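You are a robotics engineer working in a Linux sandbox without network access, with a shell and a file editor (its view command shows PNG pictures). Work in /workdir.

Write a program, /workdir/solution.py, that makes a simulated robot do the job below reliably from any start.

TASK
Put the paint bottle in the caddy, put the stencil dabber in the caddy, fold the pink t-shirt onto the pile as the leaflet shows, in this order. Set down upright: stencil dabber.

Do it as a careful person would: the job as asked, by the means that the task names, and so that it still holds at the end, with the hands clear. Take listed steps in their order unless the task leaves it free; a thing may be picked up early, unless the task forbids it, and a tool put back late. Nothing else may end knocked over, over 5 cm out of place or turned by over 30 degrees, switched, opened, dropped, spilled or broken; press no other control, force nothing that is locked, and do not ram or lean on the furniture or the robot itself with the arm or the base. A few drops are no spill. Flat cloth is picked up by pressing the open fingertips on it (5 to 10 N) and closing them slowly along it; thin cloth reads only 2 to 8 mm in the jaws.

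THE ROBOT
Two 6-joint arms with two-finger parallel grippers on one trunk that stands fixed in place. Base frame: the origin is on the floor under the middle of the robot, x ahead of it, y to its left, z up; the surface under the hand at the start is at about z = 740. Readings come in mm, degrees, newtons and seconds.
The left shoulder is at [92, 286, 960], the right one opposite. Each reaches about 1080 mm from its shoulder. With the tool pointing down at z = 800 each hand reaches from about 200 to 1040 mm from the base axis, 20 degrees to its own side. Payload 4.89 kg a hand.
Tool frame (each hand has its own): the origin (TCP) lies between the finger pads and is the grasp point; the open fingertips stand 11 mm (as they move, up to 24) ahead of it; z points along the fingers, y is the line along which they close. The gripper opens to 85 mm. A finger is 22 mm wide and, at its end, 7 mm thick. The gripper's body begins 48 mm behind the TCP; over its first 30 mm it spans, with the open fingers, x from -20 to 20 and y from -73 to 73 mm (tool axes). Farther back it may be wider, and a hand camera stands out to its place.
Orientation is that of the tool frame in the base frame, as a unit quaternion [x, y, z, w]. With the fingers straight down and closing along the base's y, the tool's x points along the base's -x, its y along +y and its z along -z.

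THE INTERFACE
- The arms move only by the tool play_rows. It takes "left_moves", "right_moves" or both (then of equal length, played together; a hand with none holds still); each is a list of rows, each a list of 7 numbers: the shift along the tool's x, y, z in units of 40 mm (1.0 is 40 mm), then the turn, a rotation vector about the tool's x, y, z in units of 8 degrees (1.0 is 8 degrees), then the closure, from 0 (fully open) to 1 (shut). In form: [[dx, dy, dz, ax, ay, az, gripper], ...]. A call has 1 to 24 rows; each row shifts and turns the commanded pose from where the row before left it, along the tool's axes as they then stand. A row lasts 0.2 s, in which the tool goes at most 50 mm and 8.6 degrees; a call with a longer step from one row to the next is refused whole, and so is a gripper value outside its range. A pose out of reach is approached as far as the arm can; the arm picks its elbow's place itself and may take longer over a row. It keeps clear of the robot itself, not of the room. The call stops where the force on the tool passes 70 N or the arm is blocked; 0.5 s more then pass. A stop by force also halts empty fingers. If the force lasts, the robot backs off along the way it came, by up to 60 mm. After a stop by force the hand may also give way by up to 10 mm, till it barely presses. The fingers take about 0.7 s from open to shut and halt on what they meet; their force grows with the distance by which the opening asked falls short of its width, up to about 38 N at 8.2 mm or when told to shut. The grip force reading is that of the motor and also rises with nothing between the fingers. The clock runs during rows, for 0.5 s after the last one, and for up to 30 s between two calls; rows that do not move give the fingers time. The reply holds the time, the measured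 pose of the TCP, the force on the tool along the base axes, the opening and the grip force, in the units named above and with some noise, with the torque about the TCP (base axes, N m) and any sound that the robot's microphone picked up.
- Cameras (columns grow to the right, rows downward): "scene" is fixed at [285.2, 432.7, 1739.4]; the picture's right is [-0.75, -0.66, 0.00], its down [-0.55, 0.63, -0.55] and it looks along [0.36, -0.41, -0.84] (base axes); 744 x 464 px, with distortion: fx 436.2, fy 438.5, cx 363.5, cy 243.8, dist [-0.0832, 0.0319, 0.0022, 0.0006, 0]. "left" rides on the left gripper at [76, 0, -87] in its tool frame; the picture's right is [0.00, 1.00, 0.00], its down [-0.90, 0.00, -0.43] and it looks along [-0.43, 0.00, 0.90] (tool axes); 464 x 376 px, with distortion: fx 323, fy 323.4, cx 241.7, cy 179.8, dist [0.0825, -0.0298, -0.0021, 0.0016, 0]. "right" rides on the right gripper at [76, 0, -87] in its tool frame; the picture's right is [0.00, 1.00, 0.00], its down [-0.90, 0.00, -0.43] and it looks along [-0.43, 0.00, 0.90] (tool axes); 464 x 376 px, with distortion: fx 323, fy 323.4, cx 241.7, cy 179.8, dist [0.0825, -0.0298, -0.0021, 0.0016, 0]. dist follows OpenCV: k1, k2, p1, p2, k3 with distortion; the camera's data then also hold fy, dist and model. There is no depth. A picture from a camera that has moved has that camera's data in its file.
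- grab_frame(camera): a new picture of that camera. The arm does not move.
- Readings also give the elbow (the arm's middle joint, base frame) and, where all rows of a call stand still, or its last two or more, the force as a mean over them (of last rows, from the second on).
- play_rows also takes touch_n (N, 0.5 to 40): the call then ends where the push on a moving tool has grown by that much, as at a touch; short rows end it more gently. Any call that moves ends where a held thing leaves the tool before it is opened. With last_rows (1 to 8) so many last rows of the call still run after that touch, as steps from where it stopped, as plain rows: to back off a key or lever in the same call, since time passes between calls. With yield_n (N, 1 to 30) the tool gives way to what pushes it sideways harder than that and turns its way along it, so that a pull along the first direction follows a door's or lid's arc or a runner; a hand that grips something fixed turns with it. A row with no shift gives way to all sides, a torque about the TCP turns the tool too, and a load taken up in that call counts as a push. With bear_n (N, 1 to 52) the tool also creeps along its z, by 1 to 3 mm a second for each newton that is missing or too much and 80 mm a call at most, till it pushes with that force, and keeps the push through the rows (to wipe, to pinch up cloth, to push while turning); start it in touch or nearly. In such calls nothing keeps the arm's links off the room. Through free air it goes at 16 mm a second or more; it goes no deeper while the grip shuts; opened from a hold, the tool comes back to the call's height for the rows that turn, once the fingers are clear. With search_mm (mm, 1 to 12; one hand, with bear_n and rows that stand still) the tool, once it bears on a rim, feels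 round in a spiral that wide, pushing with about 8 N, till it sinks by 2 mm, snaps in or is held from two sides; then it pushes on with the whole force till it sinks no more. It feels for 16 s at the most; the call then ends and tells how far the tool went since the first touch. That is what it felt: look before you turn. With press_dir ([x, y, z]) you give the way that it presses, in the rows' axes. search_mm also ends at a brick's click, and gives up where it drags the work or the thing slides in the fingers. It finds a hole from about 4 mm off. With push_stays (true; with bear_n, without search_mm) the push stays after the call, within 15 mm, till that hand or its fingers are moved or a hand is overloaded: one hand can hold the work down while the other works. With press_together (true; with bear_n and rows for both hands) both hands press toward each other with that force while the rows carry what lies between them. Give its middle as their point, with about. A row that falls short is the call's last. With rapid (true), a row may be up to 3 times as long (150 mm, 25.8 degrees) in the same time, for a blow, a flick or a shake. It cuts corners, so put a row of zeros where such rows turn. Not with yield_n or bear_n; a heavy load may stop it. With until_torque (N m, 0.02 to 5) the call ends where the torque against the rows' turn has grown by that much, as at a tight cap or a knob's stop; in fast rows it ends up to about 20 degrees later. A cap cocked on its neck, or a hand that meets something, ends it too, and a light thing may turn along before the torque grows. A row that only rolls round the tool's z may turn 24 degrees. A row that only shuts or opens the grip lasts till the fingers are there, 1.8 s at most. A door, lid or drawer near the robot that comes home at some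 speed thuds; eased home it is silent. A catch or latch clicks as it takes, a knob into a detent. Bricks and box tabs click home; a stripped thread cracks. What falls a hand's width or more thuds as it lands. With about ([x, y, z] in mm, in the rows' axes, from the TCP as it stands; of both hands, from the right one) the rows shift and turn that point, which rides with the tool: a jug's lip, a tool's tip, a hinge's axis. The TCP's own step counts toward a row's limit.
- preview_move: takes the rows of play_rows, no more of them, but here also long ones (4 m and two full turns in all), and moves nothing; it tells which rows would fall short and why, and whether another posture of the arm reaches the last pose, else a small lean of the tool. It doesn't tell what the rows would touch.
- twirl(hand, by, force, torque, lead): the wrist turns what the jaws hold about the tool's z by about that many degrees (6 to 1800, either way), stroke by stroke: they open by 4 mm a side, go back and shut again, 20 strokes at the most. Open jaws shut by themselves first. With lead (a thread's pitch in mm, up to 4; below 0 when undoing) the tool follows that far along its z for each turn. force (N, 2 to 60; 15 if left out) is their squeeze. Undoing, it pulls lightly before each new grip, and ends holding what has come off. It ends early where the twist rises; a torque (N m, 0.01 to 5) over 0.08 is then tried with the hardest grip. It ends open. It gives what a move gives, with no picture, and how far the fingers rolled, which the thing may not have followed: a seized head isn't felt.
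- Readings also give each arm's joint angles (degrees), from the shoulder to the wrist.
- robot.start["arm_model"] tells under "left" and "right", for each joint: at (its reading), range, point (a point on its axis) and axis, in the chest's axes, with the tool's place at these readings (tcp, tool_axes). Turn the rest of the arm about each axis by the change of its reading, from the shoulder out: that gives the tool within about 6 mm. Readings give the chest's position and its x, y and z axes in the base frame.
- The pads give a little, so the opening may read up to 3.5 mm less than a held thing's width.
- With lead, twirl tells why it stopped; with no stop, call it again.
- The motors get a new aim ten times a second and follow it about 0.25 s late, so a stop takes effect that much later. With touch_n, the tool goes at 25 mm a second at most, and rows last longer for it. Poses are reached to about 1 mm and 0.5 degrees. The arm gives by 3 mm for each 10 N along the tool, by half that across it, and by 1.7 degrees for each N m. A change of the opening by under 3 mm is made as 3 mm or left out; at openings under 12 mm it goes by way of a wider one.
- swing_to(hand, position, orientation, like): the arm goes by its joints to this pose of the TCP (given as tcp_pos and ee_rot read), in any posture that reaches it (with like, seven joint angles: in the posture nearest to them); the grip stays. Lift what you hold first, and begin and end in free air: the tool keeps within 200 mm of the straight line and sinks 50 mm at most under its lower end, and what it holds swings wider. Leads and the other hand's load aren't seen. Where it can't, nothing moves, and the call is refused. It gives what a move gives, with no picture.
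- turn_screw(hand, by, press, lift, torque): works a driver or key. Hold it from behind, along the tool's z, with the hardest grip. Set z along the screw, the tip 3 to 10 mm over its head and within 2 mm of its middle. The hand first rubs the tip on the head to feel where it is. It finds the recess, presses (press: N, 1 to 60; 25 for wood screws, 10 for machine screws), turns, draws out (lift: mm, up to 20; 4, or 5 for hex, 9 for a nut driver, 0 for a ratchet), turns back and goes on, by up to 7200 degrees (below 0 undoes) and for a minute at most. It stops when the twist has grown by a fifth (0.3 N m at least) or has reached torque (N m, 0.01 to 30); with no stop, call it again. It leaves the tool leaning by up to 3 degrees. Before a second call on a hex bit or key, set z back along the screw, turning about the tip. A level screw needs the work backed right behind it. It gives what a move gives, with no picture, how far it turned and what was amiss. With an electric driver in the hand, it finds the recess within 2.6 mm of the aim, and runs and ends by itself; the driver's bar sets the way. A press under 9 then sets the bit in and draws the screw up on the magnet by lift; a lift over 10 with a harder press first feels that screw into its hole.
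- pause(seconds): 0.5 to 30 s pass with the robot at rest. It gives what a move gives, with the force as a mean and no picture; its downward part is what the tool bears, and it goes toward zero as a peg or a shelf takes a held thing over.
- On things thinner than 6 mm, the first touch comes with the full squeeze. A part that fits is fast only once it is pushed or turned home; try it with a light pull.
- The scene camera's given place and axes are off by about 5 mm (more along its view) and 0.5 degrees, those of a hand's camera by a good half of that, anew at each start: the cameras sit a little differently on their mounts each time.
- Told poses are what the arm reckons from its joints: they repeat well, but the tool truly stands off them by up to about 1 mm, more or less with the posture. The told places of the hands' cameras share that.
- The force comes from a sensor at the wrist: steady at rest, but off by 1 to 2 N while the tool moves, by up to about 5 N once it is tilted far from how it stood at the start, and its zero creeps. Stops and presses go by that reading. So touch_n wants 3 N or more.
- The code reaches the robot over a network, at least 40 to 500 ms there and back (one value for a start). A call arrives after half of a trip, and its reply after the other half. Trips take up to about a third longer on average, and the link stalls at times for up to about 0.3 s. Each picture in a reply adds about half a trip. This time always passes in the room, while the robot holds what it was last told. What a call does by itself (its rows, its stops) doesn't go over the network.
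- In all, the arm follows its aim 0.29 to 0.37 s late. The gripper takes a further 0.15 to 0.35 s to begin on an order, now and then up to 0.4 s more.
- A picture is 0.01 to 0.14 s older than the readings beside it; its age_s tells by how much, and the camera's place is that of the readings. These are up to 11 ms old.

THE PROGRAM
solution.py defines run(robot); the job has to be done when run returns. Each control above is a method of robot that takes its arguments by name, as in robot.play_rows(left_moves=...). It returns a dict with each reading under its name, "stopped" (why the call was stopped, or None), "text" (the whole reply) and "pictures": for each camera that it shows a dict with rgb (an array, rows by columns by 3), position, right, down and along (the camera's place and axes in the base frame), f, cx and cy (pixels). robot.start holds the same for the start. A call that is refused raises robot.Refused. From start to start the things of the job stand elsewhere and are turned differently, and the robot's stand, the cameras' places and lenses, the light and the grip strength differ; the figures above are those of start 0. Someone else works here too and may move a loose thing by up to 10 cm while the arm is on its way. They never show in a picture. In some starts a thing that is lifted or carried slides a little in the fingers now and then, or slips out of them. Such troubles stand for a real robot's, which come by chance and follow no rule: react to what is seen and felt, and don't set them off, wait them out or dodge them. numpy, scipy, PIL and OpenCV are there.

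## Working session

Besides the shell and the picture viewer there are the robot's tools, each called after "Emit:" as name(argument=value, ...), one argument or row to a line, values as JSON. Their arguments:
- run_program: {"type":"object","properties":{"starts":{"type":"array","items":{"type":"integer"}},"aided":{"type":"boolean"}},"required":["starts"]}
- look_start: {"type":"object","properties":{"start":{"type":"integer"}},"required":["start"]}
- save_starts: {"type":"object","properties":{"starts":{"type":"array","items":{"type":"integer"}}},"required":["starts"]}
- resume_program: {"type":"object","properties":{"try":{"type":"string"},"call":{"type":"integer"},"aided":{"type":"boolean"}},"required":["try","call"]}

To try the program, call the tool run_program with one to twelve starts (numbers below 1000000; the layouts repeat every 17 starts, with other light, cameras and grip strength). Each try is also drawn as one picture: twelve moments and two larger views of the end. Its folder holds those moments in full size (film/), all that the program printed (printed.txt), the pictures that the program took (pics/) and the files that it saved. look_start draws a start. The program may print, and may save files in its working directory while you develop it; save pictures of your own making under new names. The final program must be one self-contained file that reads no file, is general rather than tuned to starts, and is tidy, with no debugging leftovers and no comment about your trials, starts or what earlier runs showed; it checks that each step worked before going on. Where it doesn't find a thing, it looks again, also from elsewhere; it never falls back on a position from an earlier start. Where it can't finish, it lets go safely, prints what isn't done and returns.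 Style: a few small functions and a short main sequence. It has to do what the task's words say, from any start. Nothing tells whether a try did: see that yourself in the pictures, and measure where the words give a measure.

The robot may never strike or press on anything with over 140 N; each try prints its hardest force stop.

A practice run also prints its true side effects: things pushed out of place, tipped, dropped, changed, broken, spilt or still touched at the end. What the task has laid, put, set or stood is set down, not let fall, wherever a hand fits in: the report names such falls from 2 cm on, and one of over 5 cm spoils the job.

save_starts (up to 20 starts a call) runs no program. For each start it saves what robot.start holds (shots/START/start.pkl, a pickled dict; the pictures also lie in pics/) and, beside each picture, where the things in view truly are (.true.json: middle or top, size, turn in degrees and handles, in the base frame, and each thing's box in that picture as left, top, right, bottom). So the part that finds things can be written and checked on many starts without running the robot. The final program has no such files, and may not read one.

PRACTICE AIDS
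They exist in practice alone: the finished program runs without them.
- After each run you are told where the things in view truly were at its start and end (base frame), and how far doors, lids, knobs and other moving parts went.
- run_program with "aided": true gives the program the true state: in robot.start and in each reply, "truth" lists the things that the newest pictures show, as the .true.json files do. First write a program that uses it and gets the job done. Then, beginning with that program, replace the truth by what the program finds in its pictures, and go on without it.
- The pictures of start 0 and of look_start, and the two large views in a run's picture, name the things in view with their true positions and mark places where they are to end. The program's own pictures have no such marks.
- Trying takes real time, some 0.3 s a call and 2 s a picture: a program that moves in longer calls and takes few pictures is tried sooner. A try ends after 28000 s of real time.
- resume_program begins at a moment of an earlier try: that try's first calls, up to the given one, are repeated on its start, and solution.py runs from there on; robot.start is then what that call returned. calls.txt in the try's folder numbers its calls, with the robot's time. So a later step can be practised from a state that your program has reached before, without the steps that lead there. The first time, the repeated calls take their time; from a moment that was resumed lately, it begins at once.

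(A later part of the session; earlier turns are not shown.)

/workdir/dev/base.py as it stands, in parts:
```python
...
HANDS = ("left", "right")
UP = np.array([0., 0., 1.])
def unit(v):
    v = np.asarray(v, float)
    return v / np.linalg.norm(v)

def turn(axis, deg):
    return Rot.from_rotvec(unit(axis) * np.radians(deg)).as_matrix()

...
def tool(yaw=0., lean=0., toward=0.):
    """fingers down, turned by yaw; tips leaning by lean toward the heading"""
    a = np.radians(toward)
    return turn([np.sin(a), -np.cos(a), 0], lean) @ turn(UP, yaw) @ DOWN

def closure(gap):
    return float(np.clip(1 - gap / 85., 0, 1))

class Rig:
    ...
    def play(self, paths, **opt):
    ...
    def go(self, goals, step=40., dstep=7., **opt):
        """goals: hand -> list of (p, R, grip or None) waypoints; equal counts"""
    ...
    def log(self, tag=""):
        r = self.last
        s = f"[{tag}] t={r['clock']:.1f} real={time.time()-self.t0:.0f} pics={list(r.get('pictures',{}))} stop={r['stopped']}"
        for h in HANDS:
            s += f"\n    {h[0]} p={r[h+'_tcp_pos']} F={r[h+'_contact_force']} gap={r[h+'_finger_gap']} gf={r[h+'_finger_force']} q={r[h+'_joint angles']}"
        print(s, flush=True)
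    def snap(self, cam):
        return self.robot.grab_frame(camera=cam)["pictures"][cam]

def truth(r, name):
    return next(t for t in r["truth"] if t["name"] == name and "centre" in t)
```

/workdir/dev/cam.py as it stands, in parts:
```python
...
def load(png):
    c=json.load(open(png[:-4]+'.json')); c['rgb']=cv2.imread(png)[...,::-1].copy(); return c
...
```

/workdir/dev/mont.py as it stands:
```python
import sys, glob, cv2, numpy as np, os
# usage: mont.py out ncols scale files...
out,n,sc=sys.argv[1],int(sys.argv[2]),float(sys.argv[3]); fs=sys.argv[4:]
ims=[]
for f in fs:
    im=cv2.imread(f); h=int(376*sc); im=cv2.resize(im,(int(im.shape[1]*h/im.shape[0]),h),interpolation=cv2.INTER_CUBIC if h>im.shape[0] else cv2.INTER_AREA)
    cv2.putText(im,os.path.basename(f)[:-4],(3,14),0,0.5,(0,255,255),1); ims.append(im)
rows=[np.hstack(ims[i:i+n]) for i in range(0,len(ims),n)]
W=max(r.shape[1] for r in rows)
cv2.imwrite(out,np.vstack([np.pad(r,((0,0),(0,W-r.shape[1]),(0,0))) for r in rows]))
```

View /tmp/o.png

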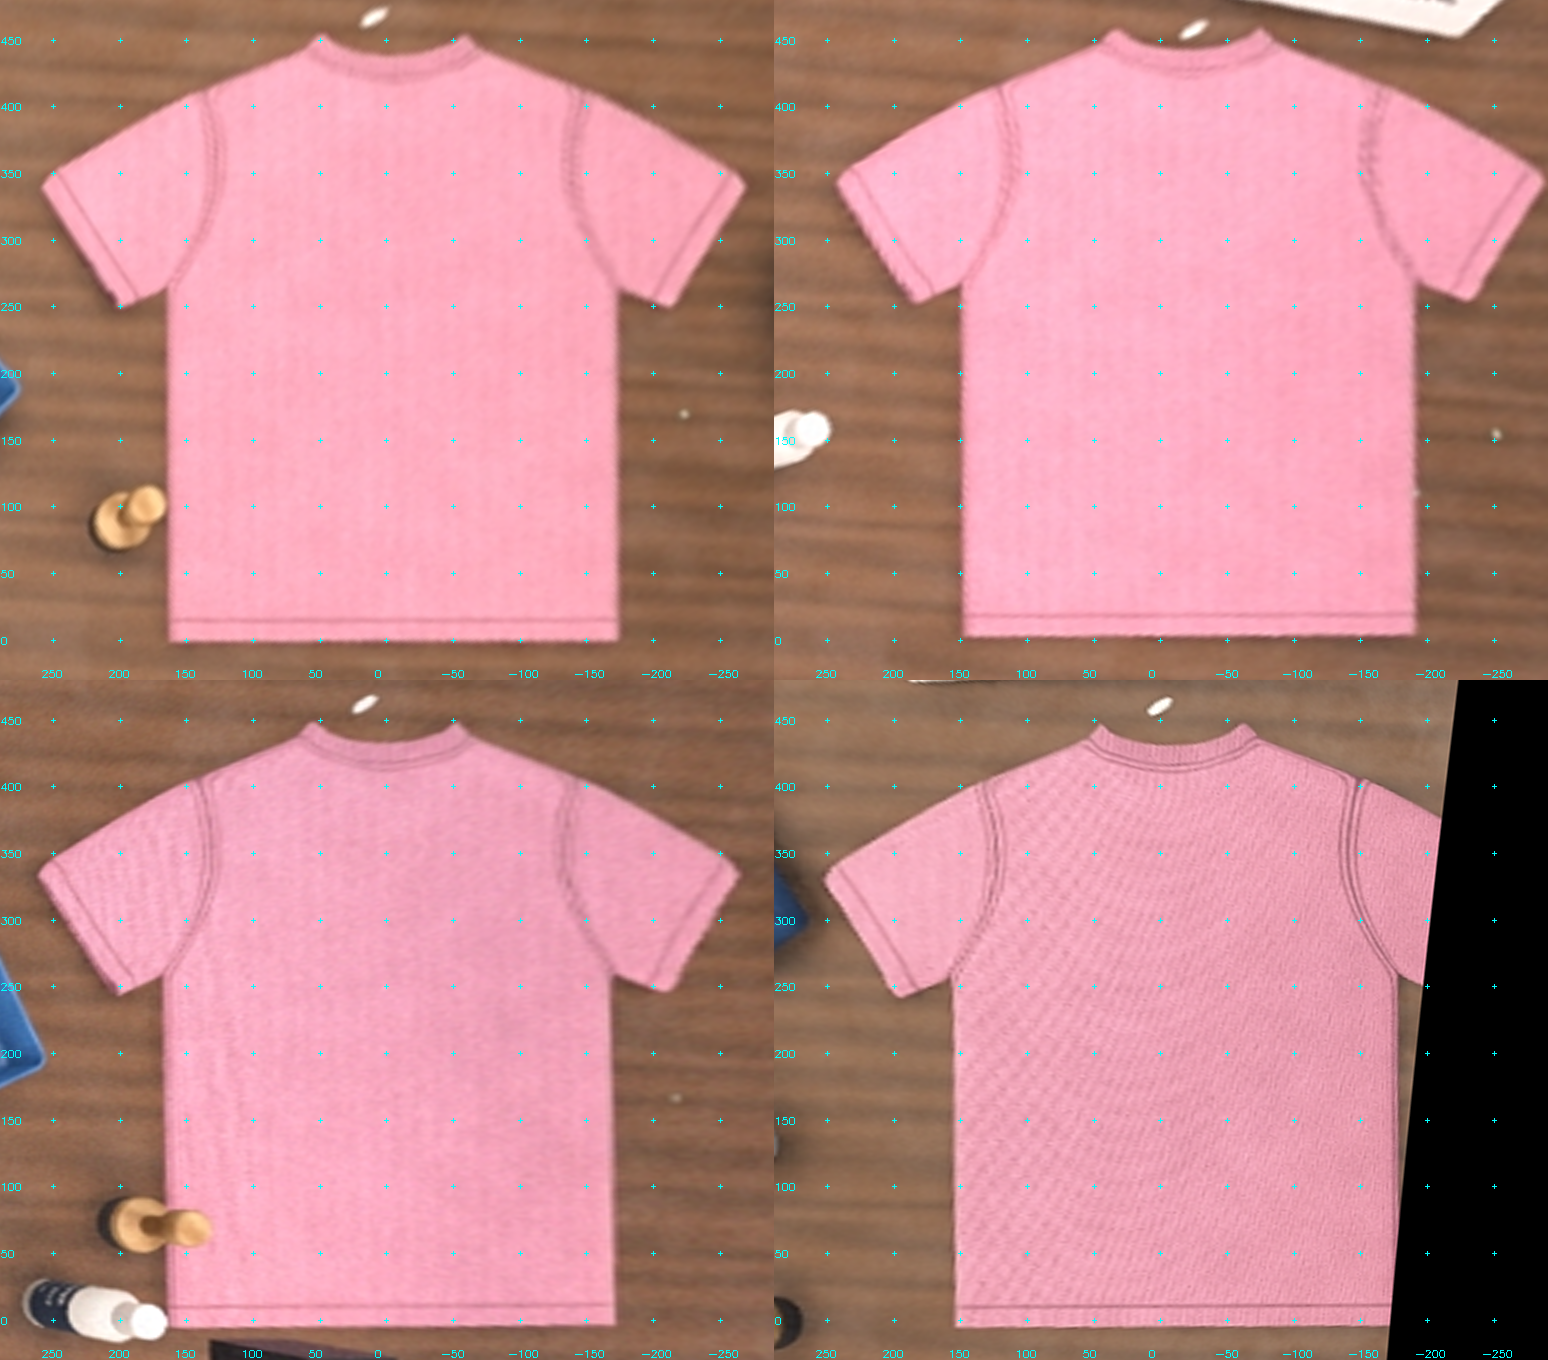

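```bash
cd /workdir
cat >> dev/base.py <<'EOF'

TABLE = 740.
BASE = {"left": np.array([60., 420., 960.]), "right": np.array([60., -420., 960.])}

def stretch(h, p, R):
    """shoulder-to-wrist distance (817 is straight)"""
    w = p - 242 * R[:, 2] - BASE[h]
    a = np.arctan2(w[1], w[0]) + np.arcsin(127 / np.hypot(w[0], w[1])) * (1 if h == "left" else -1)
    n = np.array([-np.sin(a), np.cos(a), 0])
    v = w - 100 * unit(np.cross(R[:, 2], n))
    return np.linalg.norm(v - n * (v @ n))

def tcp_for(tip, R, ahead=24.):
    """TCP that puts the lowest edge of the fingertips at tip"""
    low = -np.sign(R[2, 0]) * 11 * min(1, abs(R[2, 0]) / .1)
    return np.asarray(tip, float) - ahead * R[:, 2] - low * R[:, 0]

class Frame:
    def __init__(self, o, yaw):
        self.o, self.yaw = np.array([o[0], o[1], TABLE]), yaw
        self.R = turn(UP, yaw)
    def __call__(self, u, v, z=0.):
        return self.o + self.R @ [u, v, z]

def true_frame(r):
    C = np.array(truth(r, "pink t-shirt")["own_corners"])[:, :2]
    v = C[1] - C[0]
    return Frame((C[0] + C[1]) / 2, np.degrees(np.arctan2(-v[0], v[1])))

def report(g, F, tag):
    t = [t for t in g.last.get("truth", []) if t["name"] == "pink t-shirt"]
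    if t:
        t = t[0]
        print(tag, "own", [np.round(F.R.T @ (np.array(c) - F.o)).tolist() for c in t["own_corners"] + [t["neck"]]], "top", t["top_z"], "open", t["lies_open"], flush=True)
EOF
cat > dev/e2.py <<'EOF'
def side_fold(g, F, s, gap, inset, phi, sweep, crease=90.):
    spots = {"left": (16., 168.), "right": (336., 259.)}
    R0, tips = {}, {}
    for h, (u, v) in spots.items():
        tips[h] = F(u, s * (v - inset), 2)
        for lean in range(0, 50, 5):
            R0[h] = tool(F.yaw, lean, F.yaw)
            if stretch(h, tcp_for(tips[h], R0[h]), R0[h]) < 795: break
        print(h, "lean", lean)
    g.go({h: [(tcp_for(tips[h] + [0, 0, 120], R0[h]), R0[h], closure(gap)), (tcp_for(tips[h] + [0, 0, 8], R0[h]),)] for h in HANDS}); g.log("over")
    g.go({h: [(tcp_for(tips[h] + [0, 0, -3.5], R0[h]),)] for h in HANDS}, step=6); g.log("press")
    g.last = g.robot.play_rows(**{h + "_moves": [[0]*6 + [closure(gap - 8)], [0]*6 + [1.]] for h in HANDS})
    g.grip = {h: 1. for h in HANDS}; g.log("pinch")
    g.snap("left"); g.snap("right")
    paths = {h: [] for h in HANDS}
    n = 16
    for h, (u, v) in spots.items():
        L = v - inset - crease
        end = 5 if h == "left" else 9
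        for t in np.arange(1, n + 1) / n:
            k = (1 - np.cos(np.pi * t)) / 2
            d = (2 * L - 14) * k
            z = 0.72 * L * np.sin(np.pi * k) ** .9 + end * k
            R = turn(F.R[:, 0], s * phi * t) @ R0[h]
            paths[h].append((tcp_for(F(u, s * (v - inset - d), 2 + z + 6 * np.sin(np.radians(phi * t))), R), R, 1.))
    g.play({h: p[:8] for h, p in paths.items()}); g.log("mid"); g.snap("scene"); report(g, F, "mid")
    g.play({h: p[8:] for h, p in paths.items()}); g.log("end"); g.snap("left"); g.snap("right"); report(g, F, "end")
    goals = {}
    for h in HANDS:
        p, R, _ = paths[h][-1]
        q = p - s * F.R[:, 1] * sweep
        goals[h] = [(p, R, closure(16)), (q, R, None), (q - 40 * R[:, 2], R, None), (q - 40 * R[:, 2] + [0, 0, 100], R, None)]
    g.go(goals, step=25); g.log("free")

def look(g, F, tag):
    g.go({"left": (np.array([420, 300, 1000.]), tool(0), 0.), "right": (F(200, 0, 330), tool(0, 12, 180), 0.)})
    g.snap("right"); report(g, F, tag); g.log(tag)

def run(robot):
    g = Rig(robot)
    F = true_frame(robot.start)
    key = int(robot.start["left_tcp_pos"][0])
    gap, inset, phi, sweep = {727: (24, 9, 0, 0), 592: (24, 9, 40, 0), 626: (18, 7, 0, 25)}[key]
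    side_fold(g, F, -1, gap, inset, phi, sweep)
    look(g, F, "one")
    side_fold(g, F, 1, gap, inset, phi, sweep)
    look(g, F, "two")
    g.snap("scene")
EOF
cat dev/base.py dev/e2.py > solution.py
```

```text
(no output)
```

Emit:
run_program(
  starts=[9,1,6],
  aided=true,
)

```text
start 9: the program ran to its end; ended at 47 s after 27 calls; force stops 0; side effects: none; picture: runs/003_start9/film.png
truly, at the start (base frame, mm): paint bottle middle [610.0, 96.0, 782.0], turned -133.0 degrees; caddy top [734.0, 216.0, 744.0], turned -60.0 degrees; stencil dabber middle [546.0, 195.0, 768.0], turned -60.0 degrees; pink t-shirt middle [637.0, -120.0, 742.0], its own corners (two of the hem, then the upper outer ends) [[408.0, -290.0, 742.0], [403.0, 43.0, 742.0], [748.0, 134.0, 742.0], [755.0, -371.0, 743.0]], the middle of its top edge [840.0, -117.0, 742.0], 100% lying open; caddy middle [734.0, 216.0, 757.0], turned -60.0 degrees
truly, at the end (base frame, mm): paint bottle middle [610.0, 96.0, 782.0], turned -133.0 degrees; caddy top [734.0, 216.0, 744.0], turned -60.0 degrees; stencil dabber middle [546.0, 195.0, 768.0], turned -60.0 degrees; pink t-shirt middle [631.0, -97.0, 746.0], its own corners (two of the hem, then the upper outer ends) [[408.0, -198.0, 748.0], [406.0, -79.0, 756.0], [701.0, 110.0, 741.0], [737.0, -52.0, 751.0]], the middle of its top edge [836.0, -111.0, 742.0], 68% lying open; caddy middle [734.0, 216.0, 757.0], turned -60.0 degrees
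[one] t=26.6 real=94 pics=[] stop=None
    l p=[420.9, 301.0, 998.6] F=[0.3, -0.5, 0.2] gap=85.1 gf=0.0 q=[-2.6, -15.7, 0.0, 124.9, 109.2, 89.7, -3.0]
    r p=[605.8, -119.9, 1070.4] F=[1.0, 0.4, -0.1] gap=85.1 gf=0.2 q=[15.2, 22.7, 0.0, 70.9, 82.1, 87.0, 14.8]
left lean 0
right lean 0
[over] t=30.4 real=97 pics=[] stop=None
    l p=[420.9, 36.1, 773.2] F=[0.3, -0.4, 1.2] gap=23.9 gf=0.2 q=[32.0, 26.6, 0.0, 119.4, 146.0, 90.0, 32.8]
    r p=[737.7, 131.2, 773.8] F=[-0.3, -0.1, -0.1] gap=24.5 gf=0.0 q=[30.3, 66.3, 0.0, 40.7, 106.9, 90.2, 29.7]
[press] t=31.7 real=104 pics=[] stop=None
    l p=[419.8, 35.2, 765.8] F=[0.2, 0.0, 8.6] gap=24.5 gf=0.0 q=[32.1, 27.5, 0.0, 119.8, 147.6, 89.8, 32.8]
    r p=[737.4, 131.6, 765.8] F=[0.3, -0.4, 5.7] gap=24.5 gf=0.9 q=[30.4, 66.8, 0.0, 40.9, 107.6, 90.3, 29.7]
[pinch] t=33.6 real=117 pics=[] stop=None
    l p=[419.0, 34.6, 766.1] F=[0.6, -3.0, 9.6] gap=0.4 gf=27.0 q=[32.3, 27.5, 0.0, 119.6, 147.2, 90.0, 33.0]
    r p=[737.8, 131.7, 765.9] F=[0.0, -1.3, 5.4] gap=0.0 gf=21.7 q=[30.3, 66.9, 0.0, 40.7, 107.4, 90.0, 29.2]
[mid] t=37.0 real=135 pics=[] stop=None
    l p=[420.3, -25.2, 814.9] F=[0.2, -0.1, 0.1] gap=0.0 gf=26.2 q=[37.6, 26.2, 0.0, 110.3, 136.4, 90.2, 38.8]
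    r p=[738.4, -21.7, 882.0] F=[-0.1, -0.1, 0.7] gap=0.0 gf=21.5 q=[20.6, 45.8, 0.0, 64.0, 110.2, 89.8, 20.0]
mid own [[2.0, -73.0, 8.0], [1.0, 97.0, 53.0], [332.0, 251.0, 1.0], [336.0, 71.0, 9.0], [432.0, 5.0, 2.0]] top 793.0 open 0.73
[end] t=40.0 real=149 pics=[] stop=None
    l p=[420.2, -88.5, 770.6] F=[0.1, -0.2, 1.2] gap=0.0 gf=27.1 q=[42.3, 35.7, 0.0, 102.5, 138.1, 90.2, 43.0]
    r p=[742.5, -175.0, 775.9] F=[0.5, 0.4, 0.4] gap=0.0 gf=22.0 q=[9.1, 45.5, 0.0, 82.1, 127.5, 90.0, 8.0]
end own [[2.0, -74.0, 8.0], [0.0, 35.0, 9.0], [299.0, 229.0, 1.0], [335.0, 71.0, 9.0], [431.0, 6.0, 2.0]] top 766.0 open 0.66
[free] t=43.3 real=161 pics=[] stop=None
    l p=[420.9, -87.0, 910.8] F=[0.5, -0.5, 0.1] gap=16.0 gf=0.0 q=[41.9, 23.3, 0.0, 97.1, 120.7, 89.6, 42.6]
    r p=[741.9, -173.8, 914.8] F=[-0.2, -0.4, -0.2] gap=16.0 gf=0.0 q=[9.2, 35.9, 0.0, 76.2, 112.2, 90.0, 8.6]
two own [[1.0, -75.0, 8.0], [1.0, 44.0, 16.0], [299.0, 229.0, 1.0], [333.0, 67.0, 11.0], [431.0, 6.0, 2.0]] top 766.0 open 0.68
[two] t=46.3 real=164 pics=[] stop=None
    l p=[418.6, 299.2, 1001.5] F=[0.1, -0.2, -0.3] gap=85.1 gf=0.1 q=[-2.2, -16.3, 0.0, 124.9, 109.0, 89.9, -1.8]
    r p=[606.2, -120.4, 1070.1] F=[0.4, 0.6, 0.4] gap=85.1 gf=0.0 q=[15.1, 22.8, 0.0, 70.8, 82.1, 87.1, 14.7]

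start 1: the program ran to its end; ended at 40 s after 27 calls; force stops 0; side effects: none; picture: runs/003_start1/film.png
truly, at the start (base frame, mm): paint bottle middle [559.0, 314.0, 782.0], turned -149.0 degrees; caddy top [760.0, 255.0, 744.0], turned -87.0 degrees; stencil dabber middle [444.0, 212.0, 768.0], turned 11.0 degrees; pink t-shirt middle [654.0, -85.0, 742.0], its own corners (two of the hem, then the upper outer ends) [[418.0, -245.0, 742.0], [427.0, 88.0, 742.0], [776.0, 164.0, 743.0], [762.0, -341.0, 743.0]], the middle of its top edge [857.0, -91.0, 742.0], 100% lying open; caddy middle [760.0, 255.0, 757.0], turned -87.0 degrees; folded green t-shirt middle [578.0, -447.0, 771.0], turned -70.0 degrees
truly, at the end (base frame, mm): paint bottle middle [559.0, 314.0, 782.0], turned -149.0 degrees; caddy top [760.0, 255.0, 744.0], turned -87.0 degrees; stencil dabber middle [444.0, 212.0, 768.0], turned 11.0 degrees; pink t-shirt middle [654.0, -55.0, 744.0], its own corners (two of the hem, then the upper outer ends) [[423.0, -150.0, 748.0], [426.0, 83.0, 742.0], [775.0, 160.0, 742.0], [760.0, -25.0, 750.0]], the middle of its top edge [855.0, -91.0, 742.0], 80% lying open; caddy middle [760.0, 255.0, 757.0], turned -87.0 degrees
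23.0 real=83 pics=[] stop=None
    l p=[422.2, 299.1, 1000.3] F=[0.0, -0.7, -0.2] gap=85.3 gf=0.0 q=[-2.2, -15.4, 0.0, 124.3, 108.8, 89.9, -2.5]
    r p=[622.0, -84.0, 1069.5] F=[0.4, 0.7, -1.2] gap=85.3 gf=0.0 q=[17.7, 27.5, 0.0, 64.1, 80.1, 86.4, 17.4]
left lean 0
right lean 10
[over] t=26.3 real=86 pics=[] stop=None
    l p=[442.7, 80.5, 774.3] F=[0.3, -0.2, 0.3] gap=23.8 gf=0.1 q=[26.5, 25.1, 0.0, 121.9, 147.0, 90.2, 25.3]
    r p=[771.1, 162.5, 775.9] F=[-0.6, -0.3, 0.1] gap=23.8 gf=0.2 q=[32.4, 70.6, 0.0, 34.2, 112.9, 95.5, 33.4]
[press] t=27.4 real=91 pics=[] stop=None
    l p=[443.3, 79.6, 765.9] F=[-1.7, 0.6, 8.5] gap=24.1 gf=0.5 q=[26.4, 26.3, 0.0, 122.0, 148.5, 90.0, 25.1]
    r p=[772.1, 162.0, 766.9] F=[-1.2, -0.5, 4.4] gap=23.8 gf=0.3 q=[32.4, 71.3, 0.0, 34.3, 113.7, 95.5, 33.4]
[pinch] t=29.2 real=101 pics=[] stop=None
    l p=[443.8, 78.9, 765.7] F=[0.6, -1.0, 9.3] gap=0.0 gf=19.3 q=[26.5, 26.3, 0.0, 122.0, 148.6, 90.0, 25.1]
    r p=[773.0, 161.5, 767.2] F=[-0.8, -1.3, 5.6] gap=0.0 gf=18.5 q=[32.4, 71.3, 0.0, 34.3, 113.7, 95.8, 33.4]
[mid] t=31.8 real=110 pics=[] stop=None
    l p=[439.5, 11.2, 815.0] F=[1.1, 0.9, 0.3] gap=0.0 gf=19.7 q=[40.0, 30.5, 0.0, 101.3, 118.9, 105.7, 40.1]
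    r p=[766.4, 0.2, 883.6] F=[-1.0, -1.2, -1.2] gap=0.0 gf=18.1 q=[16.8, 43.5, 0.0, 75.2, 135.0, 74.4, 22.4]
mid own [[2.0, -71.0, 8.0], [1.0, 166.0, 2.0], [347.0, 248.0, 2.0], [338.0, 67.0, 10.0], [433.0, -1.0, 2.0]] top 764.0 open 0.79
[end] t=34.3 real=115 pics=[] stop=None
    l p=[439.2, -59.1, 769.6] F=[2.2, 1.4, 0.7] gap=0.0 gf=19.5 q=[49.0, 49.4, 0.0, 76.4, 93.9, 115.9, 54.9]
    r p=[763.2, -160.4, 775.0] F=[-0.9, -2.3, -3.3] gap=0.0 gf=18.8 q=[-2.2, 47.7, 0.0, 94.7, 155.1, 50.8, 7.7]
end own [[2.0, -71.0, 8.0], [1.0, 166.0, 2.0], [347.0, 248.0, 2.0], [338.0, 67.0, 10.0], [433.0, -1.0, 2.0]] top 764.0 open 0.79
[free] t=37.0 real=125 pics=[] stop=None
    l p=[438.5, -84.6, 899.2] F=[1.5, 1.2, 0.6] gap=15.8 gf=0.0 q=[50.2, 43.5, 0.0, 65.9, 77.3, 114.8, 55.8]
    r p=[755.3, -185.5, 903.9] F=[-1.9, -1.4, -3.0] gap=15.8 gf=0.0 q=[-4.6, 33.8, 0.0, 94.8, 138.9, 50.0, 4.2]
two own [[2.0, -71.0, 8.0], [-1.0, 162.0, 2.0], [346.0, 248.0, 2.0], [336.0, 63.0, 10.0], [433.0, -1.0, 2.0]] top 764.0 open 0.8
[two] t=39.7 real=128 pics=[] stop=None
    l p=[421.3, 300.2, 1000.8] F=[0.2, -0.2, 0.1] gap=85.3 gf=0.1 q=[-2.4, -15.9, 0.0, 124.7, 109.2, 89.8, -2.5]
    r p=[622.6, -84.4, 1070.3] F=[0.0, 1.0, -0.1] gap=85.3 gf=0.1 q=[17.6, 27.2, 0.0, 64.4, 80.5, 86.3, 17.1]

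start 6: the program ran to its end; ended at 46 s after 27 calls; force stops 0; side effects: none; picture: runs/003_start6/film.png
truly, at the start (base frame, mm): paint bottle middle [443.0, 307.0, 782.0], turned 64.0 degrees; caddy top [613.0, 185.0, 744.0], turned -20.0 degrees; stencil dabber middle [474.0, 200.0, 768.0], turned 9.0 degrees; pink t-shirt middle [704.0, -145.0, 742.0], its own corners (two of the hem, then the upper outer ends) [[475.0, -314.0, 742.0], [471.0, 19.0, 742.0], [816.0, 109.0, 743.0], [822.0, -396.0, 743.0]], the middle of its top edge [907.0, -143.0, 742.0], 100% lying open; caddy middle [613.0, 185.0, 757.0], turned -20.0 degrees
truly, at the end (base frame, mm): paint bottle middle [443.0, 307.0, 782.0], turned 64.0 degrees; caddy top [613.0, 185.0, 744.0], turned -20.0 degrees; stencil dabber middle [474.0, 200.0, 768.0], turned 9.0 degrees; pink t-shirt middle [702.0, -116.0, 744.0], its own corners (two of the hem, then the upper outer ends) [[474.0, -220.0, 748.0], [469.0, 17.0, 742.0], [813.0, 108.0, 741.0], [808.0, -92.0, 754.0]], the middle of its top edge [904.0, -140.0, 742.0], 81% lying open; caddy middle [613.0, 185.0, 757.0], turned -20.0 degrees
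] t=25.8 real=90 pics=[] stop=None
    l p=[421.3, 300.2, 999.5] F=[0.8, -0.4, 0.5] gap=85.1 gf=0.0 q=[-2.3, -15.7, 0.0, 124.7, 109.1, 89.9, -2.3]
    r p=[672.2, -144.9, 1069.3] F=[0.6, 0.0, -1.2] gap=85.1 gf=0.1 q=[11.8, 30.0, 0.0, 60.2, 79.0, 87.6, 11.5]
left lean 0
right lean 10
[over] t=29.4 real=93 pics=[] stop=None
    l p=[485.2, 13.3, 774.4] F=[0.5, -0.1, 1.0] gap=17.8 gf=0.1 q=[30.6, 32.0, 0.0, 108.7, 140.5, 90.0, 30.8]
    r p=[812.7, 107.6, 774.4] F=[0.0, -0.4, 1.3] gap=17.8 gf=0.0 q=[27.8, 70.2, 0.0, 35.5, 114.2, 94.4, 27.1]
[press] t=30.9 real=101 pics=[] stop=None
    l p=[486.9, 13.1, 766.0] F=[-1.5, -0.7, 9.5] gap=17.8 gf=0.1 q=[30.4, 33.1, 0.0, 108.8, 141.9, 89.8, 30.6]
    r p=[813.4, 108.2, 767.2] F=[-0.3, -1.1, 5.5] gap=18.1 gf=0.8 q=[27.8, 70.9, 0.0, 35.2, 114.7, 94.5, 27.1]
[pinch] t=32.5 real=108 pics=[] stop=None
    l p=[488.3, 13.0, 766.2] F=[1.7, -1.5, 8.1] gap=0.0 gf=30.2 q=[30.4, 33.2, 0.0, 108.6, 141.9, 89.9, 30.6]
    r p=[813.3, 107.9, 766.9] F=[-0.2, -1.2, 4.8] gap=0.0 gf=29.0 q=[27.9, 70.8, 0.0, 35.5, 114.9, 94.7, 27.2]
[mid] t=35.7 real=120 pics=[] stop=None
    l p=[486.9, -49.8, 814.6] F=[-0.2, 0.1, 0.6] gap=0.0 gf=29.9 q=[35.5, 32.7, 0.0, 99.0, 131.2, 90.0, 36.3]
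    r p=[814.2, -46.2, 886.8] F=[-0.2, 0.8, 0.1] gap=0.0 gf=29.7 q=[18.1, 49.5, 0.0, 59.5, 118.7, 92.9, 16.9]
mid own [[0.0, -73.0, 8.0], [-2.0, 165.0, 2.0], [343.0, 251.0, 1.0], [339.0, 64.0, 9.0], [431.0, 2.0, 2.0]] top 764.0 open 0.8
[end] t=38.5 real=126 pics=[] stop=None
    l p=[489.1, -114.1, 771.0] F=[0.3, 0.3, 0.2] gap=0.0 gf=29.8 q=[40.1, 41.7, 0.0, 90.8, 132.5, 90.4, 40.8]
    r p=[816.2, -201.6, 775.9] F=[0.3, -0.1, 0.1] gap=0.0 gf=29.7 q=[6.6, 49.7, 0.0, 77.7, 137.4, 91.0, 5.6]
end own [[0.0, -73.0, 8.0], [-2.0, 165.0, 2.0], [343.0, 251.0, 1.0], [339.0, 64.0, 9.0], [431.0, 2.0, 2.0]] top 764.0 open 0.8
[free] t=41.8 real=137 pics=[] stop=None
    l p=[488.7, -138.9, 911.7] F=[0.3, -0.7, -0.5] gap=15.9 gf=0.0 q=[41.5, 33.3, 0.0, 81.0, 114.6, 89.9, 42.3]
    r p=[809.8, -226.3, 916.3] F=[0.5, -0.7, -0.8] gap=15.9 gf=0.0 q=[4.8, 38.3, 0.0, 75.2, 123.5, 90.8, 4.3]
two own [[0.0, -73.0, 8.0], [-2.0, 165.0, 2.0], [343.0, 251.0, 1.0], [336.0, 51.0, 14.0], [431.0, 2.0, 2.0]] top 764.0 open 0.81
[two] t=45.1 real=141 pics=[] stop=None
    l p=[419.7, 300.2, 1000.0] F=[0.4, -0.1, 0.1] gap=84.7 gf=0.1 q=[-2.3, -15.9, 0.0, 124.7, 108.8, 89.9, -2.2]
    r p=[674.0, -144.9, 1070.4] F=[0.4, 0.0, -0.4] gap=85.1 gf=0.0 q=[11.8, 30.9, 0.0, 58.7, 77.5, 87.8, 11.6]
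```

```bash
cd /workdir/runs; ls 003_start9/pics | grep png | tr '\n' ' '; for s in 9 1 6; do grep -A2 -E "^\[(press|pinch)\]" 003_start$s/printed.txt | head -7 | cut -c1-90; done; P(){ ls 003_start$1/pics/*.png | grep -v 000_ | sed -n "$2p"; }; python3 ../dev/mont.py /tmp/a.png 5 0.8 $(for s in 9 1 6; do for k in 1 2 4 5 6 7 8 10 11 12; do P $s $k; done; done)
```

```text
000_left.png 000_right.png 000_scene.png 006_left.png 007_right.png 009_scene.png 011_left.png 012_right.png 016_right.png 021_left.png 022_right.png 025_scene.png 027_left.png 028_right.png 032_right.png 033_scene.png [press] t=6.7 real=9 pics=[] stop=None
    l p=[424.4, -281.8, 766.5] F=[-1.2, 0.1, 8.3] gap=24.8 gf=0.9 q=[52.8, 53.9, 0.0, 67.0
    r p=[745.3, -368.4, 765.5] F=[-1.0, -0.4, 6.9] gap=24.5 gf=0.3 q=[-7.0, 42.4, 0.0, 90.
[pinch] t=13.4 real=45 pics=[] stop=None
    l p=[424.9, -281.6, 766.5] F=[0.0, 1.1, 8.7] gap=0.0 gf=9.1 q=[52.7, 54.0, 0.0, 66.8, 
    r p=[745.4, -368.1, 765.8] F=[0.6, 0.9, 6.2] gap=1.6 gf=27.0 q=[-7.0, 42.3, 0.0, 90.6,
--
[press] t=5.9 real=7 pics=[] stop=None
    l p=[434.6, -238.1, 766.2] F=[-0.9, 1.2, 7.0] gap=24.5 gf=1.0 q=[50.1, 49.8, 0.0, 75.5
    r p=[751.8, -337.5, 765.8] F=[-2.4, 0.5, 8.0] gap=24.5 gf=0.6 q=[-4.4, 43.4, 0.0, 88.5
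[pinch] t=12.5 real=43 pics=[] stop=None
    l p=[434.9, -237.6, 766.3] F=[0.5, 1.2, 7.6] gap=0.0 gf=10.7 q=[50.2, 49.8, 0.0, 75.6,
    r p=[752.6, -336.9, 766.0] F=[-0.9, 1.5, 7.9] gap=1.4 gf=23.7 q=[-4.3, 43.4, 0.0, 88.4
--
[press] t=6.8 real=11 pics=[] stop=None
    l p=[491.1, -308.3, 766.8] F=[-0.7, 1.1, 7.0] gap=18.5 gf=1.4 q=[50.2, 61.8, 0.0, 51.0
    r p=[812.3, -395.2, 766.1] F=[-1.8, -1.0, 8.5] gap=18.1 gf=0.0 q=[-8.3, 49.4, 0.0, 76.
[pinch] t=13.2 real=46 pics=[] stop=None
    l p=[491.3, -307.9, 766.7] F=[1.0, 0.9, 6.8] gap=0.0 gf=2.6 q=[50.3, 61.7, 0.0, 51.3, 
    r p=[812.6, -394.6, 765.6] F=[-0.5, 1.0, 7.4] gap=1.9 gf=20.4 q=[-8.4, 49.3, 0.0, 76.6
--
```

View /tmp/a.png

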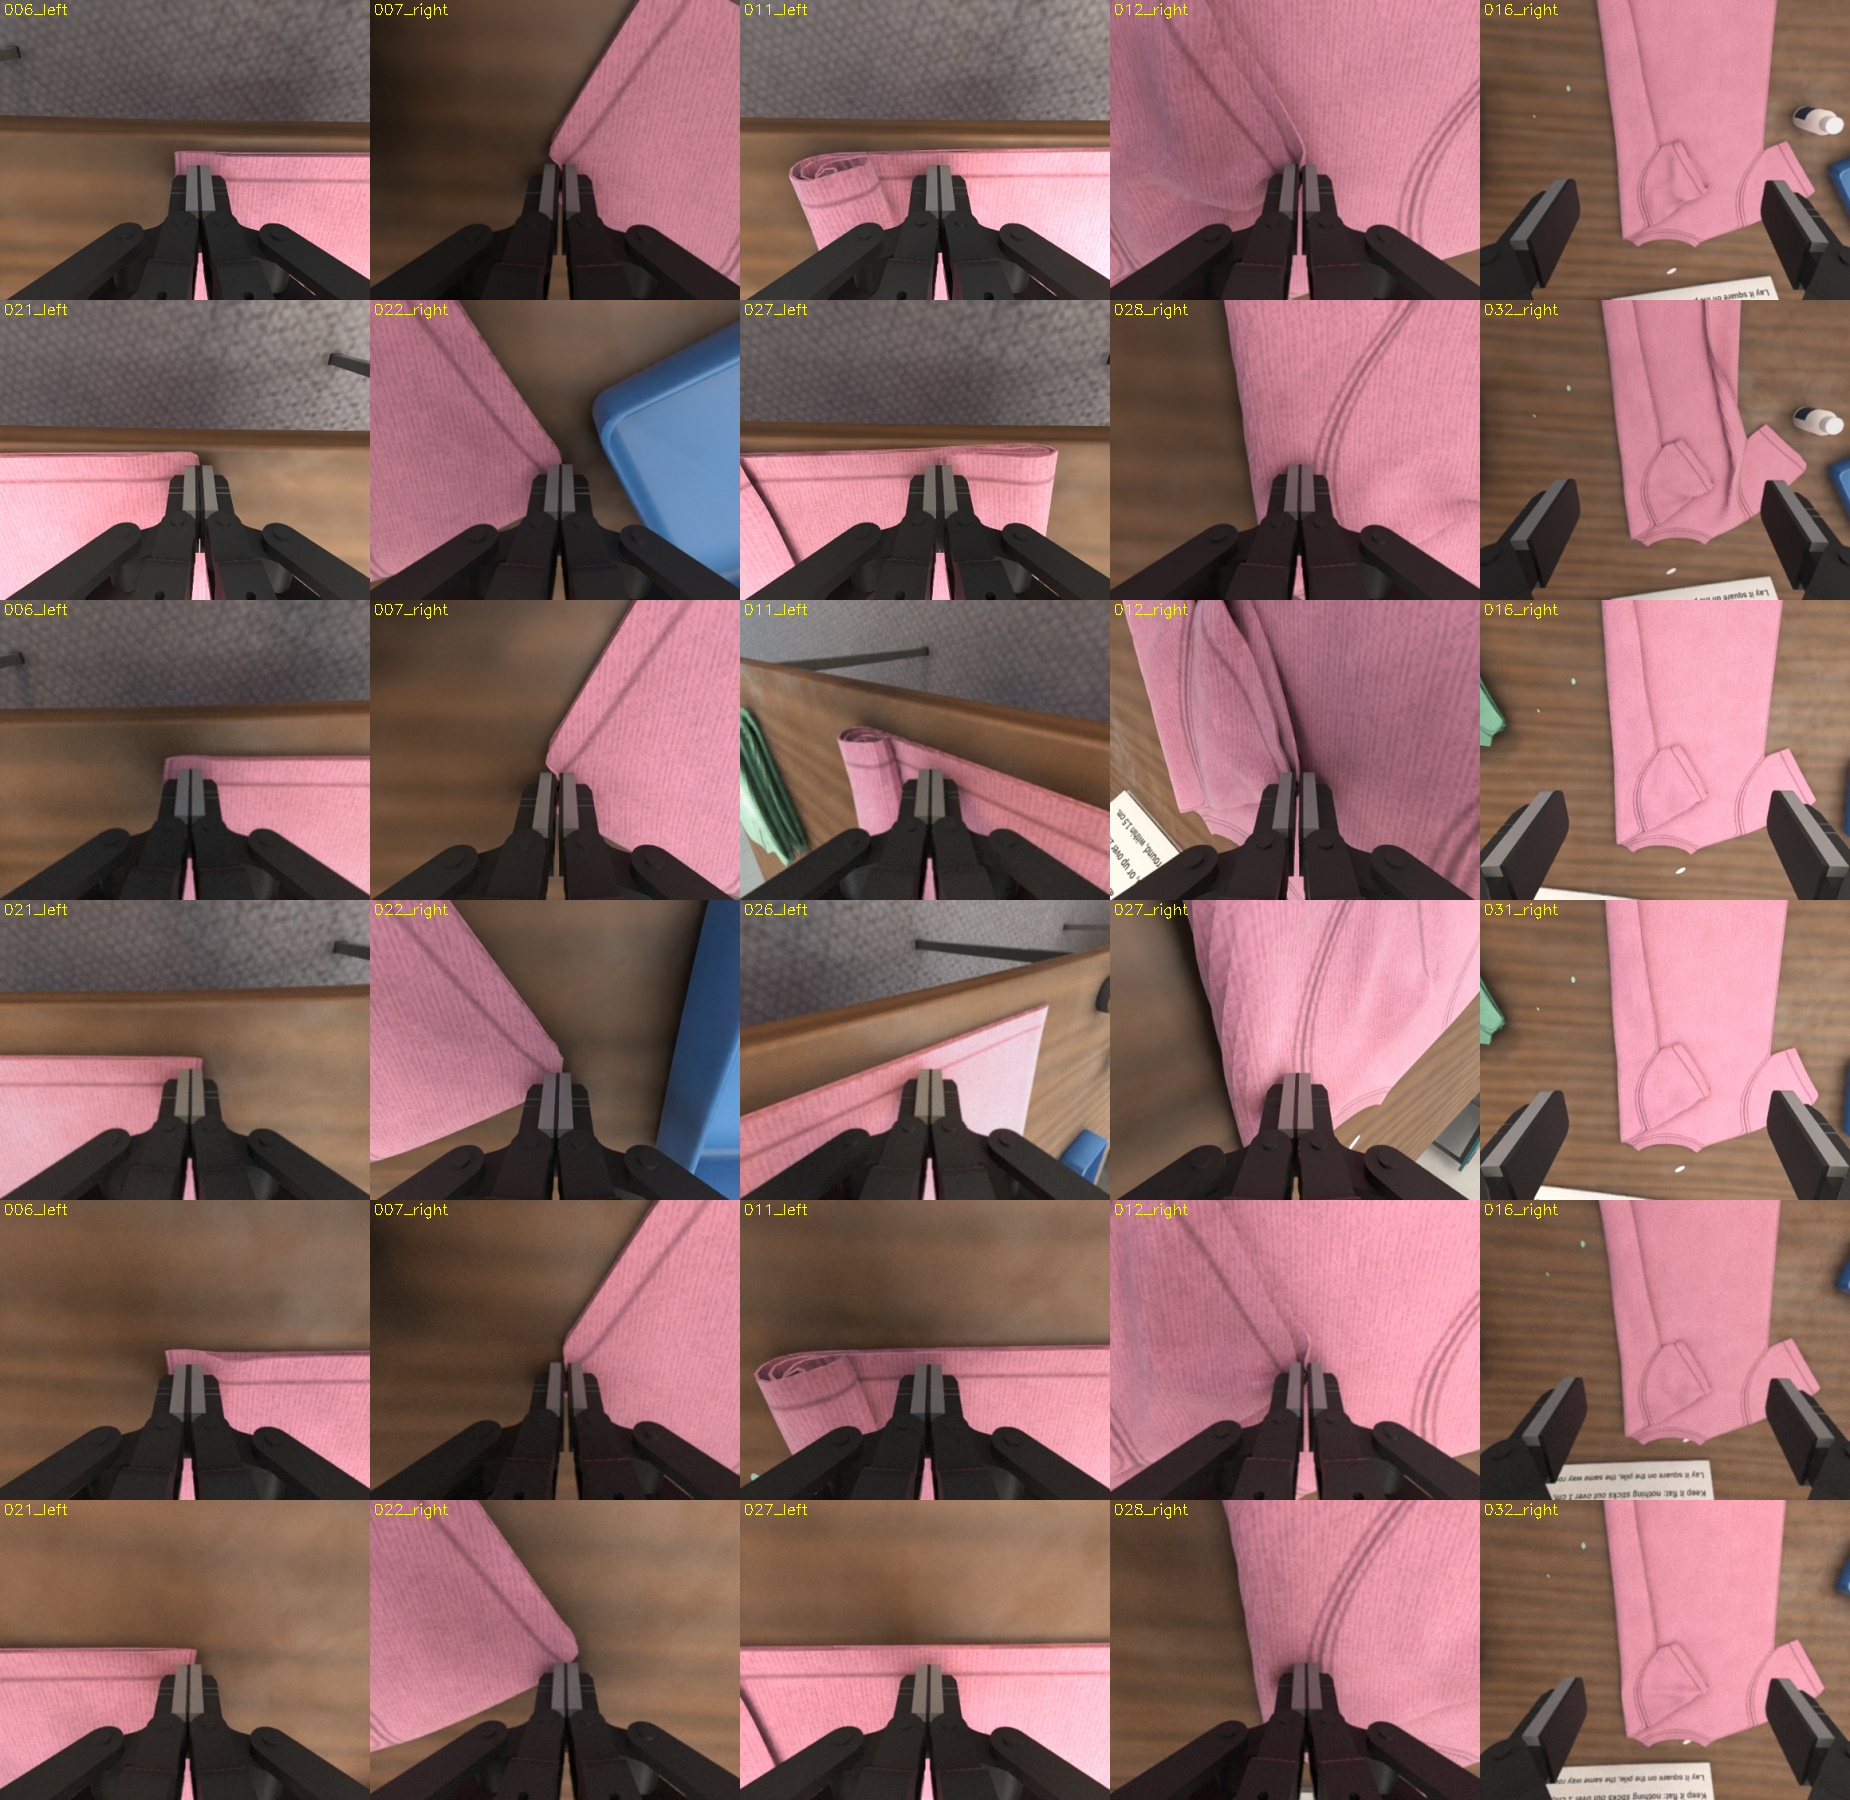

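Emit:
save_starts(
  starts=[18,35,52,69,86,103,120,137,154,171,188,205],
)

```text
shots/18: start.pkl, pics/000_scene.true.json, pics/000_right.true.json, pics/000_left.true.json
shots/35: start.pkl, pics/000_scene.true.json, pics/000_right.true.json, pics/000_left.true.json
shots/52: start.pkl, pics/000_scene.true.json, pics/000_right.true.json, pics/000_left.true.json
shots/69: start.pkl, pics/000_scene.true.json, pics/000_right.true.json, pics/000_left.true.json
shots/86: start.pkl, pics/000_scene.true.json, pics/000_right.true.json, pics/000_left.true.json
shots/103: start.pkl, pics/000_scene.true.json, pics/000_right.true.json, pics/000_left.true.json
shots/120: start.pkl, pics/000_scene.true.json, pics/000_right.true.json, pics/000_left.true.json
shots/137: start.pkl, pics/000_scene.true.json, pics/000_right.true.json, pics/000_left.true.json
shots/154: start.pkl, pics/000_scene.true.json, pics/000_right.true.json, pics/000_left.true.json
shots/171: start.pkl, pics/000_scene.true.json, pics/000_right.true.json, pics/000_left.true.json
shots/188: start.pkl, pics/000_scene.true.json, pics/000_right.true.json, pics/000_left.true.json
shots/205: start.pkl, pics/000_scene.true.json, pics/000_right.true.json, pics/000_left.true.json
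```

```bash
cd /workdir; head -20 runs/003_start9/calls.txt | tr '\n' ';'; python3 -c "
import pickle
for i in [1]+list(range(18,206,17)):
    d=pickle.load(open(f'shots/{i}/start.pkl','rb')); print(i,d['left_tcp_pos'],d['pictures']['scene']['position'],d['pictures']['left']['f'],d['pictures']['left']['rgb'].shape,d['pictures']['scene']['rgb'].shape)
"
```

```text
1 5.2 s play_rows;2 6.7 s play_rows;3 13.4 s play_rows;4 13.7 s grab_frame;5 14.2 s grab_frame;6 16.8 s play_rows;7 17.1 s grab_frame;8 19.8 s play_rows;9 20.1 s grab_frame;10 20.4 s grab_frame;11 23.1 s play_rows;12 26.6 s play_rows;13 26.9 s grab_frame;14 30.4 s play_rows;15 31.7 s play_rows;16 33.6 s play_rows;17 33.9 s grab_frame;18 34.3 s grab_frame;19 37.0 s play_rows;20 37.2 s grab_frame;1 [592.6, 409.4, 999.5] [ 317.7 -695.2 1513.5] 323.0 (376, 464, 3) (464, 744, 3)
18 [460.5, 387.5, 985.6] [ 355.6 1105.8 1626.7] 323.0 (376, 464, 3) (464, 744, 3)
35 [597.9, 437.4, 995.2] [ 156.7 -351.9 1711.8] 323.0 (376, 464, 3) (464, 744, 3)
52 [497.8, 419.7, 1024.3] [ -39.  -465.9 1978.5] 323.0 (376, 464, 3) (464, 744, 3)
69 [639.8, 386.9, 1036.2] [ 251.4 -699.1 1474.4] 323.0 (376, 464, 3) (464, 744, 3)
86 [530.8, 337.2, 1055.9] [ 550.6  764.4 1494.1] 323.0 (376, 464, 3) (464, 744, 3)
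103 [572.8, 342.9, 1054.6] [ -98.1  940.9 2166.8] 323.0 (376, 464, 3) (464, 744, 3)
120 [639.5, 430.5, 1069.3] [ 208.4  389.3 2147.9] 323.0 (376, 464, 3) (464, 744, 3)
137 [566.8, 472.6, 1007.6] [ 422.5 -712.4 1528.3] 323.0 (376, 464, 3) (464, 744, 3)
154 [613.2, 499.2, 1031.4] [ 430.5  328.3 1881.6] 323.0 (376, 464, 3) (464, 744, 3)
171 [632.9, 389.4, 1002.7] [ 342.6 -765.7 1430.1] 323.0 (376, 464, 3) (464, 744, 3)
188 [609.0, 477.5, 1022.6] [-8.0000e-01 -4.5930e+02  2.0157e+03] 323.0 (376, 464, 3) (464, 744, 3)
205 [614.9, 369.3, 1051.6] [ 284.5  494.4 1691.1] 323.0 (376, 464, 3) (464, 744, 3)
```

```bash
cd /workdir; cat > dev/mk.py <<'EOF'
import sys, glob, pickle
keys={}
for f in glob.glob('/workdir/shots/*/start.pkl'):
    d=pickle.load(open(f,'rb')); keys[tuple(int(round(x)) for x in d['left_tcp_pos'])]=int(f.split('/')[-2])
s="".join(open('/workdir/dev/'+n).read()+"\n" for n in sys.argv[1:])
s+=f"\nKEYS={keys}\ndef start_no(robot):\n    p=np.array(robot.start['left_tcp_pos'])\n    return KEYS[min(KEYS,key=lambda k:np.linalg.norm(p-k))]\n"
s+="_log=[]\ndef print(*a,**k):\n    open('log.txt','a').write(' '.join(str(x) for x in a)+'\\n')\n"
open('/workdir/solution.py','w').write(s)
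compile(s,'solution.py','exec')
EOF
python3 - <<'EOF'
import re
s=open('/workdir/dev/base.py').read()
s=s.replace('''s += f"\\n    {h[0]} p={r[h+'_tcp_pos']} F={r[h+'_contact_force']} gap={r[h+'_finger_gap']} gf={r[h+'_finger_force']} q={r[h+'_joint angles']}"''','''s += f" | {h[0]} {np.round(r[h+'_tcp_pos']).astype(int).tolist()} Fz={r[h+'_contact_force'][2]} gap={r[h+'_finger_gap']} gf={r[h+'_finger_force']}"''')
s=s.replace(''' pics={list(r.get('pictures',{}))} stop={r['stopped']}"''','''" + (" STOP " + r['stopped'][:90] if r['stopped'] else "")''')
open('/workdir/dev/base.py','w').write(s)
EOF
cat > dev/e3.py <<'EOF'
VAR = [(30,-9,0,3.5),(22,-9,0,3.5),(40,-9,0,3.5),(30,3,0,3.5),(40,3,0,3.5),(30,3,5,3.5),(24,3,6,3.5),(40,12,4,3.5),(30,8,6,3.5),(30,3,12,3.5),(30,3,0,6),(40,20,3,3.5)]
def trial(g, F, s, G, e, tau, push):
    C = [F.R.T @ (np.array(c) - F.o) for c in truth(g.last, "pink t-shirt")["own_corners"]]
    hem, sl = (C[0], C[3]) if s < 0 else (C[1], C[2])
    spots = {"left": (hem[0] + 16, abs(hem[1]) + 1), "right": (sl[0] - 9, abs(sl[1]) + 8)}
    R0, tips = {}, {}
    for h, (u, v) in spots.items():
        tips[h] = F(u, s * (v + e - G / 2), 2 + (1 if tau > 0 else 0) * (np.sin(np.radians(tau)) * (G / 2 + 7) - 2))
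        for lean in range(0, 50, 5):
            R0[h] = turn(F.R[:, 0], -s * tau) @ tool(F.yaw, lean, F.yaw)
            if stretch(h, tcp_for(tips[h], R0[h]), R0[h]) < 795: break
    g.go({h: [(tcp_for(tips[h] + [0, 0, 100], R0[h]), R0[h], closure(G)), (tcp_for(tips[h] + [0, 0, 10], R0[h]),)] for h in HANDS}, step=48)
    g.go({h: [(tcp_for(tips[h] + [0, 0, -push], R0[h]),)] for h in HANDS}, step=7); g.log("press")
    g.last = g.robot.play_rows(**{h + "_moves": [[0]*6 + [1.]] for h in HANDS})
    g.grip = {h: 1. for h in HANDS}; g.log("pinch")
    g.go({h: [(tcp_for(tips[h] - s * F.R[:, 1] * 20 + [0, 0, 22], R0[h]),)] for h in HANDS}, step=15); g.log("lift")
    g.snap("left"); g.snap("right"); report(g, F, "lift")
    g.go({h: [(tcp_for(tips[h] + [0, 0, 6], R0[h]),), (None, None, closure(20)), (tcp_for(tips[h] + [0, 0, 100], R0[h]),)] for h in HANDS}, step=30)
    g.snap("right"); report(g, F, "after")

def run(robot):
    g = Rig(robot)
    F = true_frame(robot.start)
    v = VAR[start_no(robot) // 17 - 1]
    print(v)
    trial(g, F, -1, *v)
    trial(g, F, 1, *v)
EOF
python3 dev/mk.py base.py e3.py
```

```text
(no output)
```

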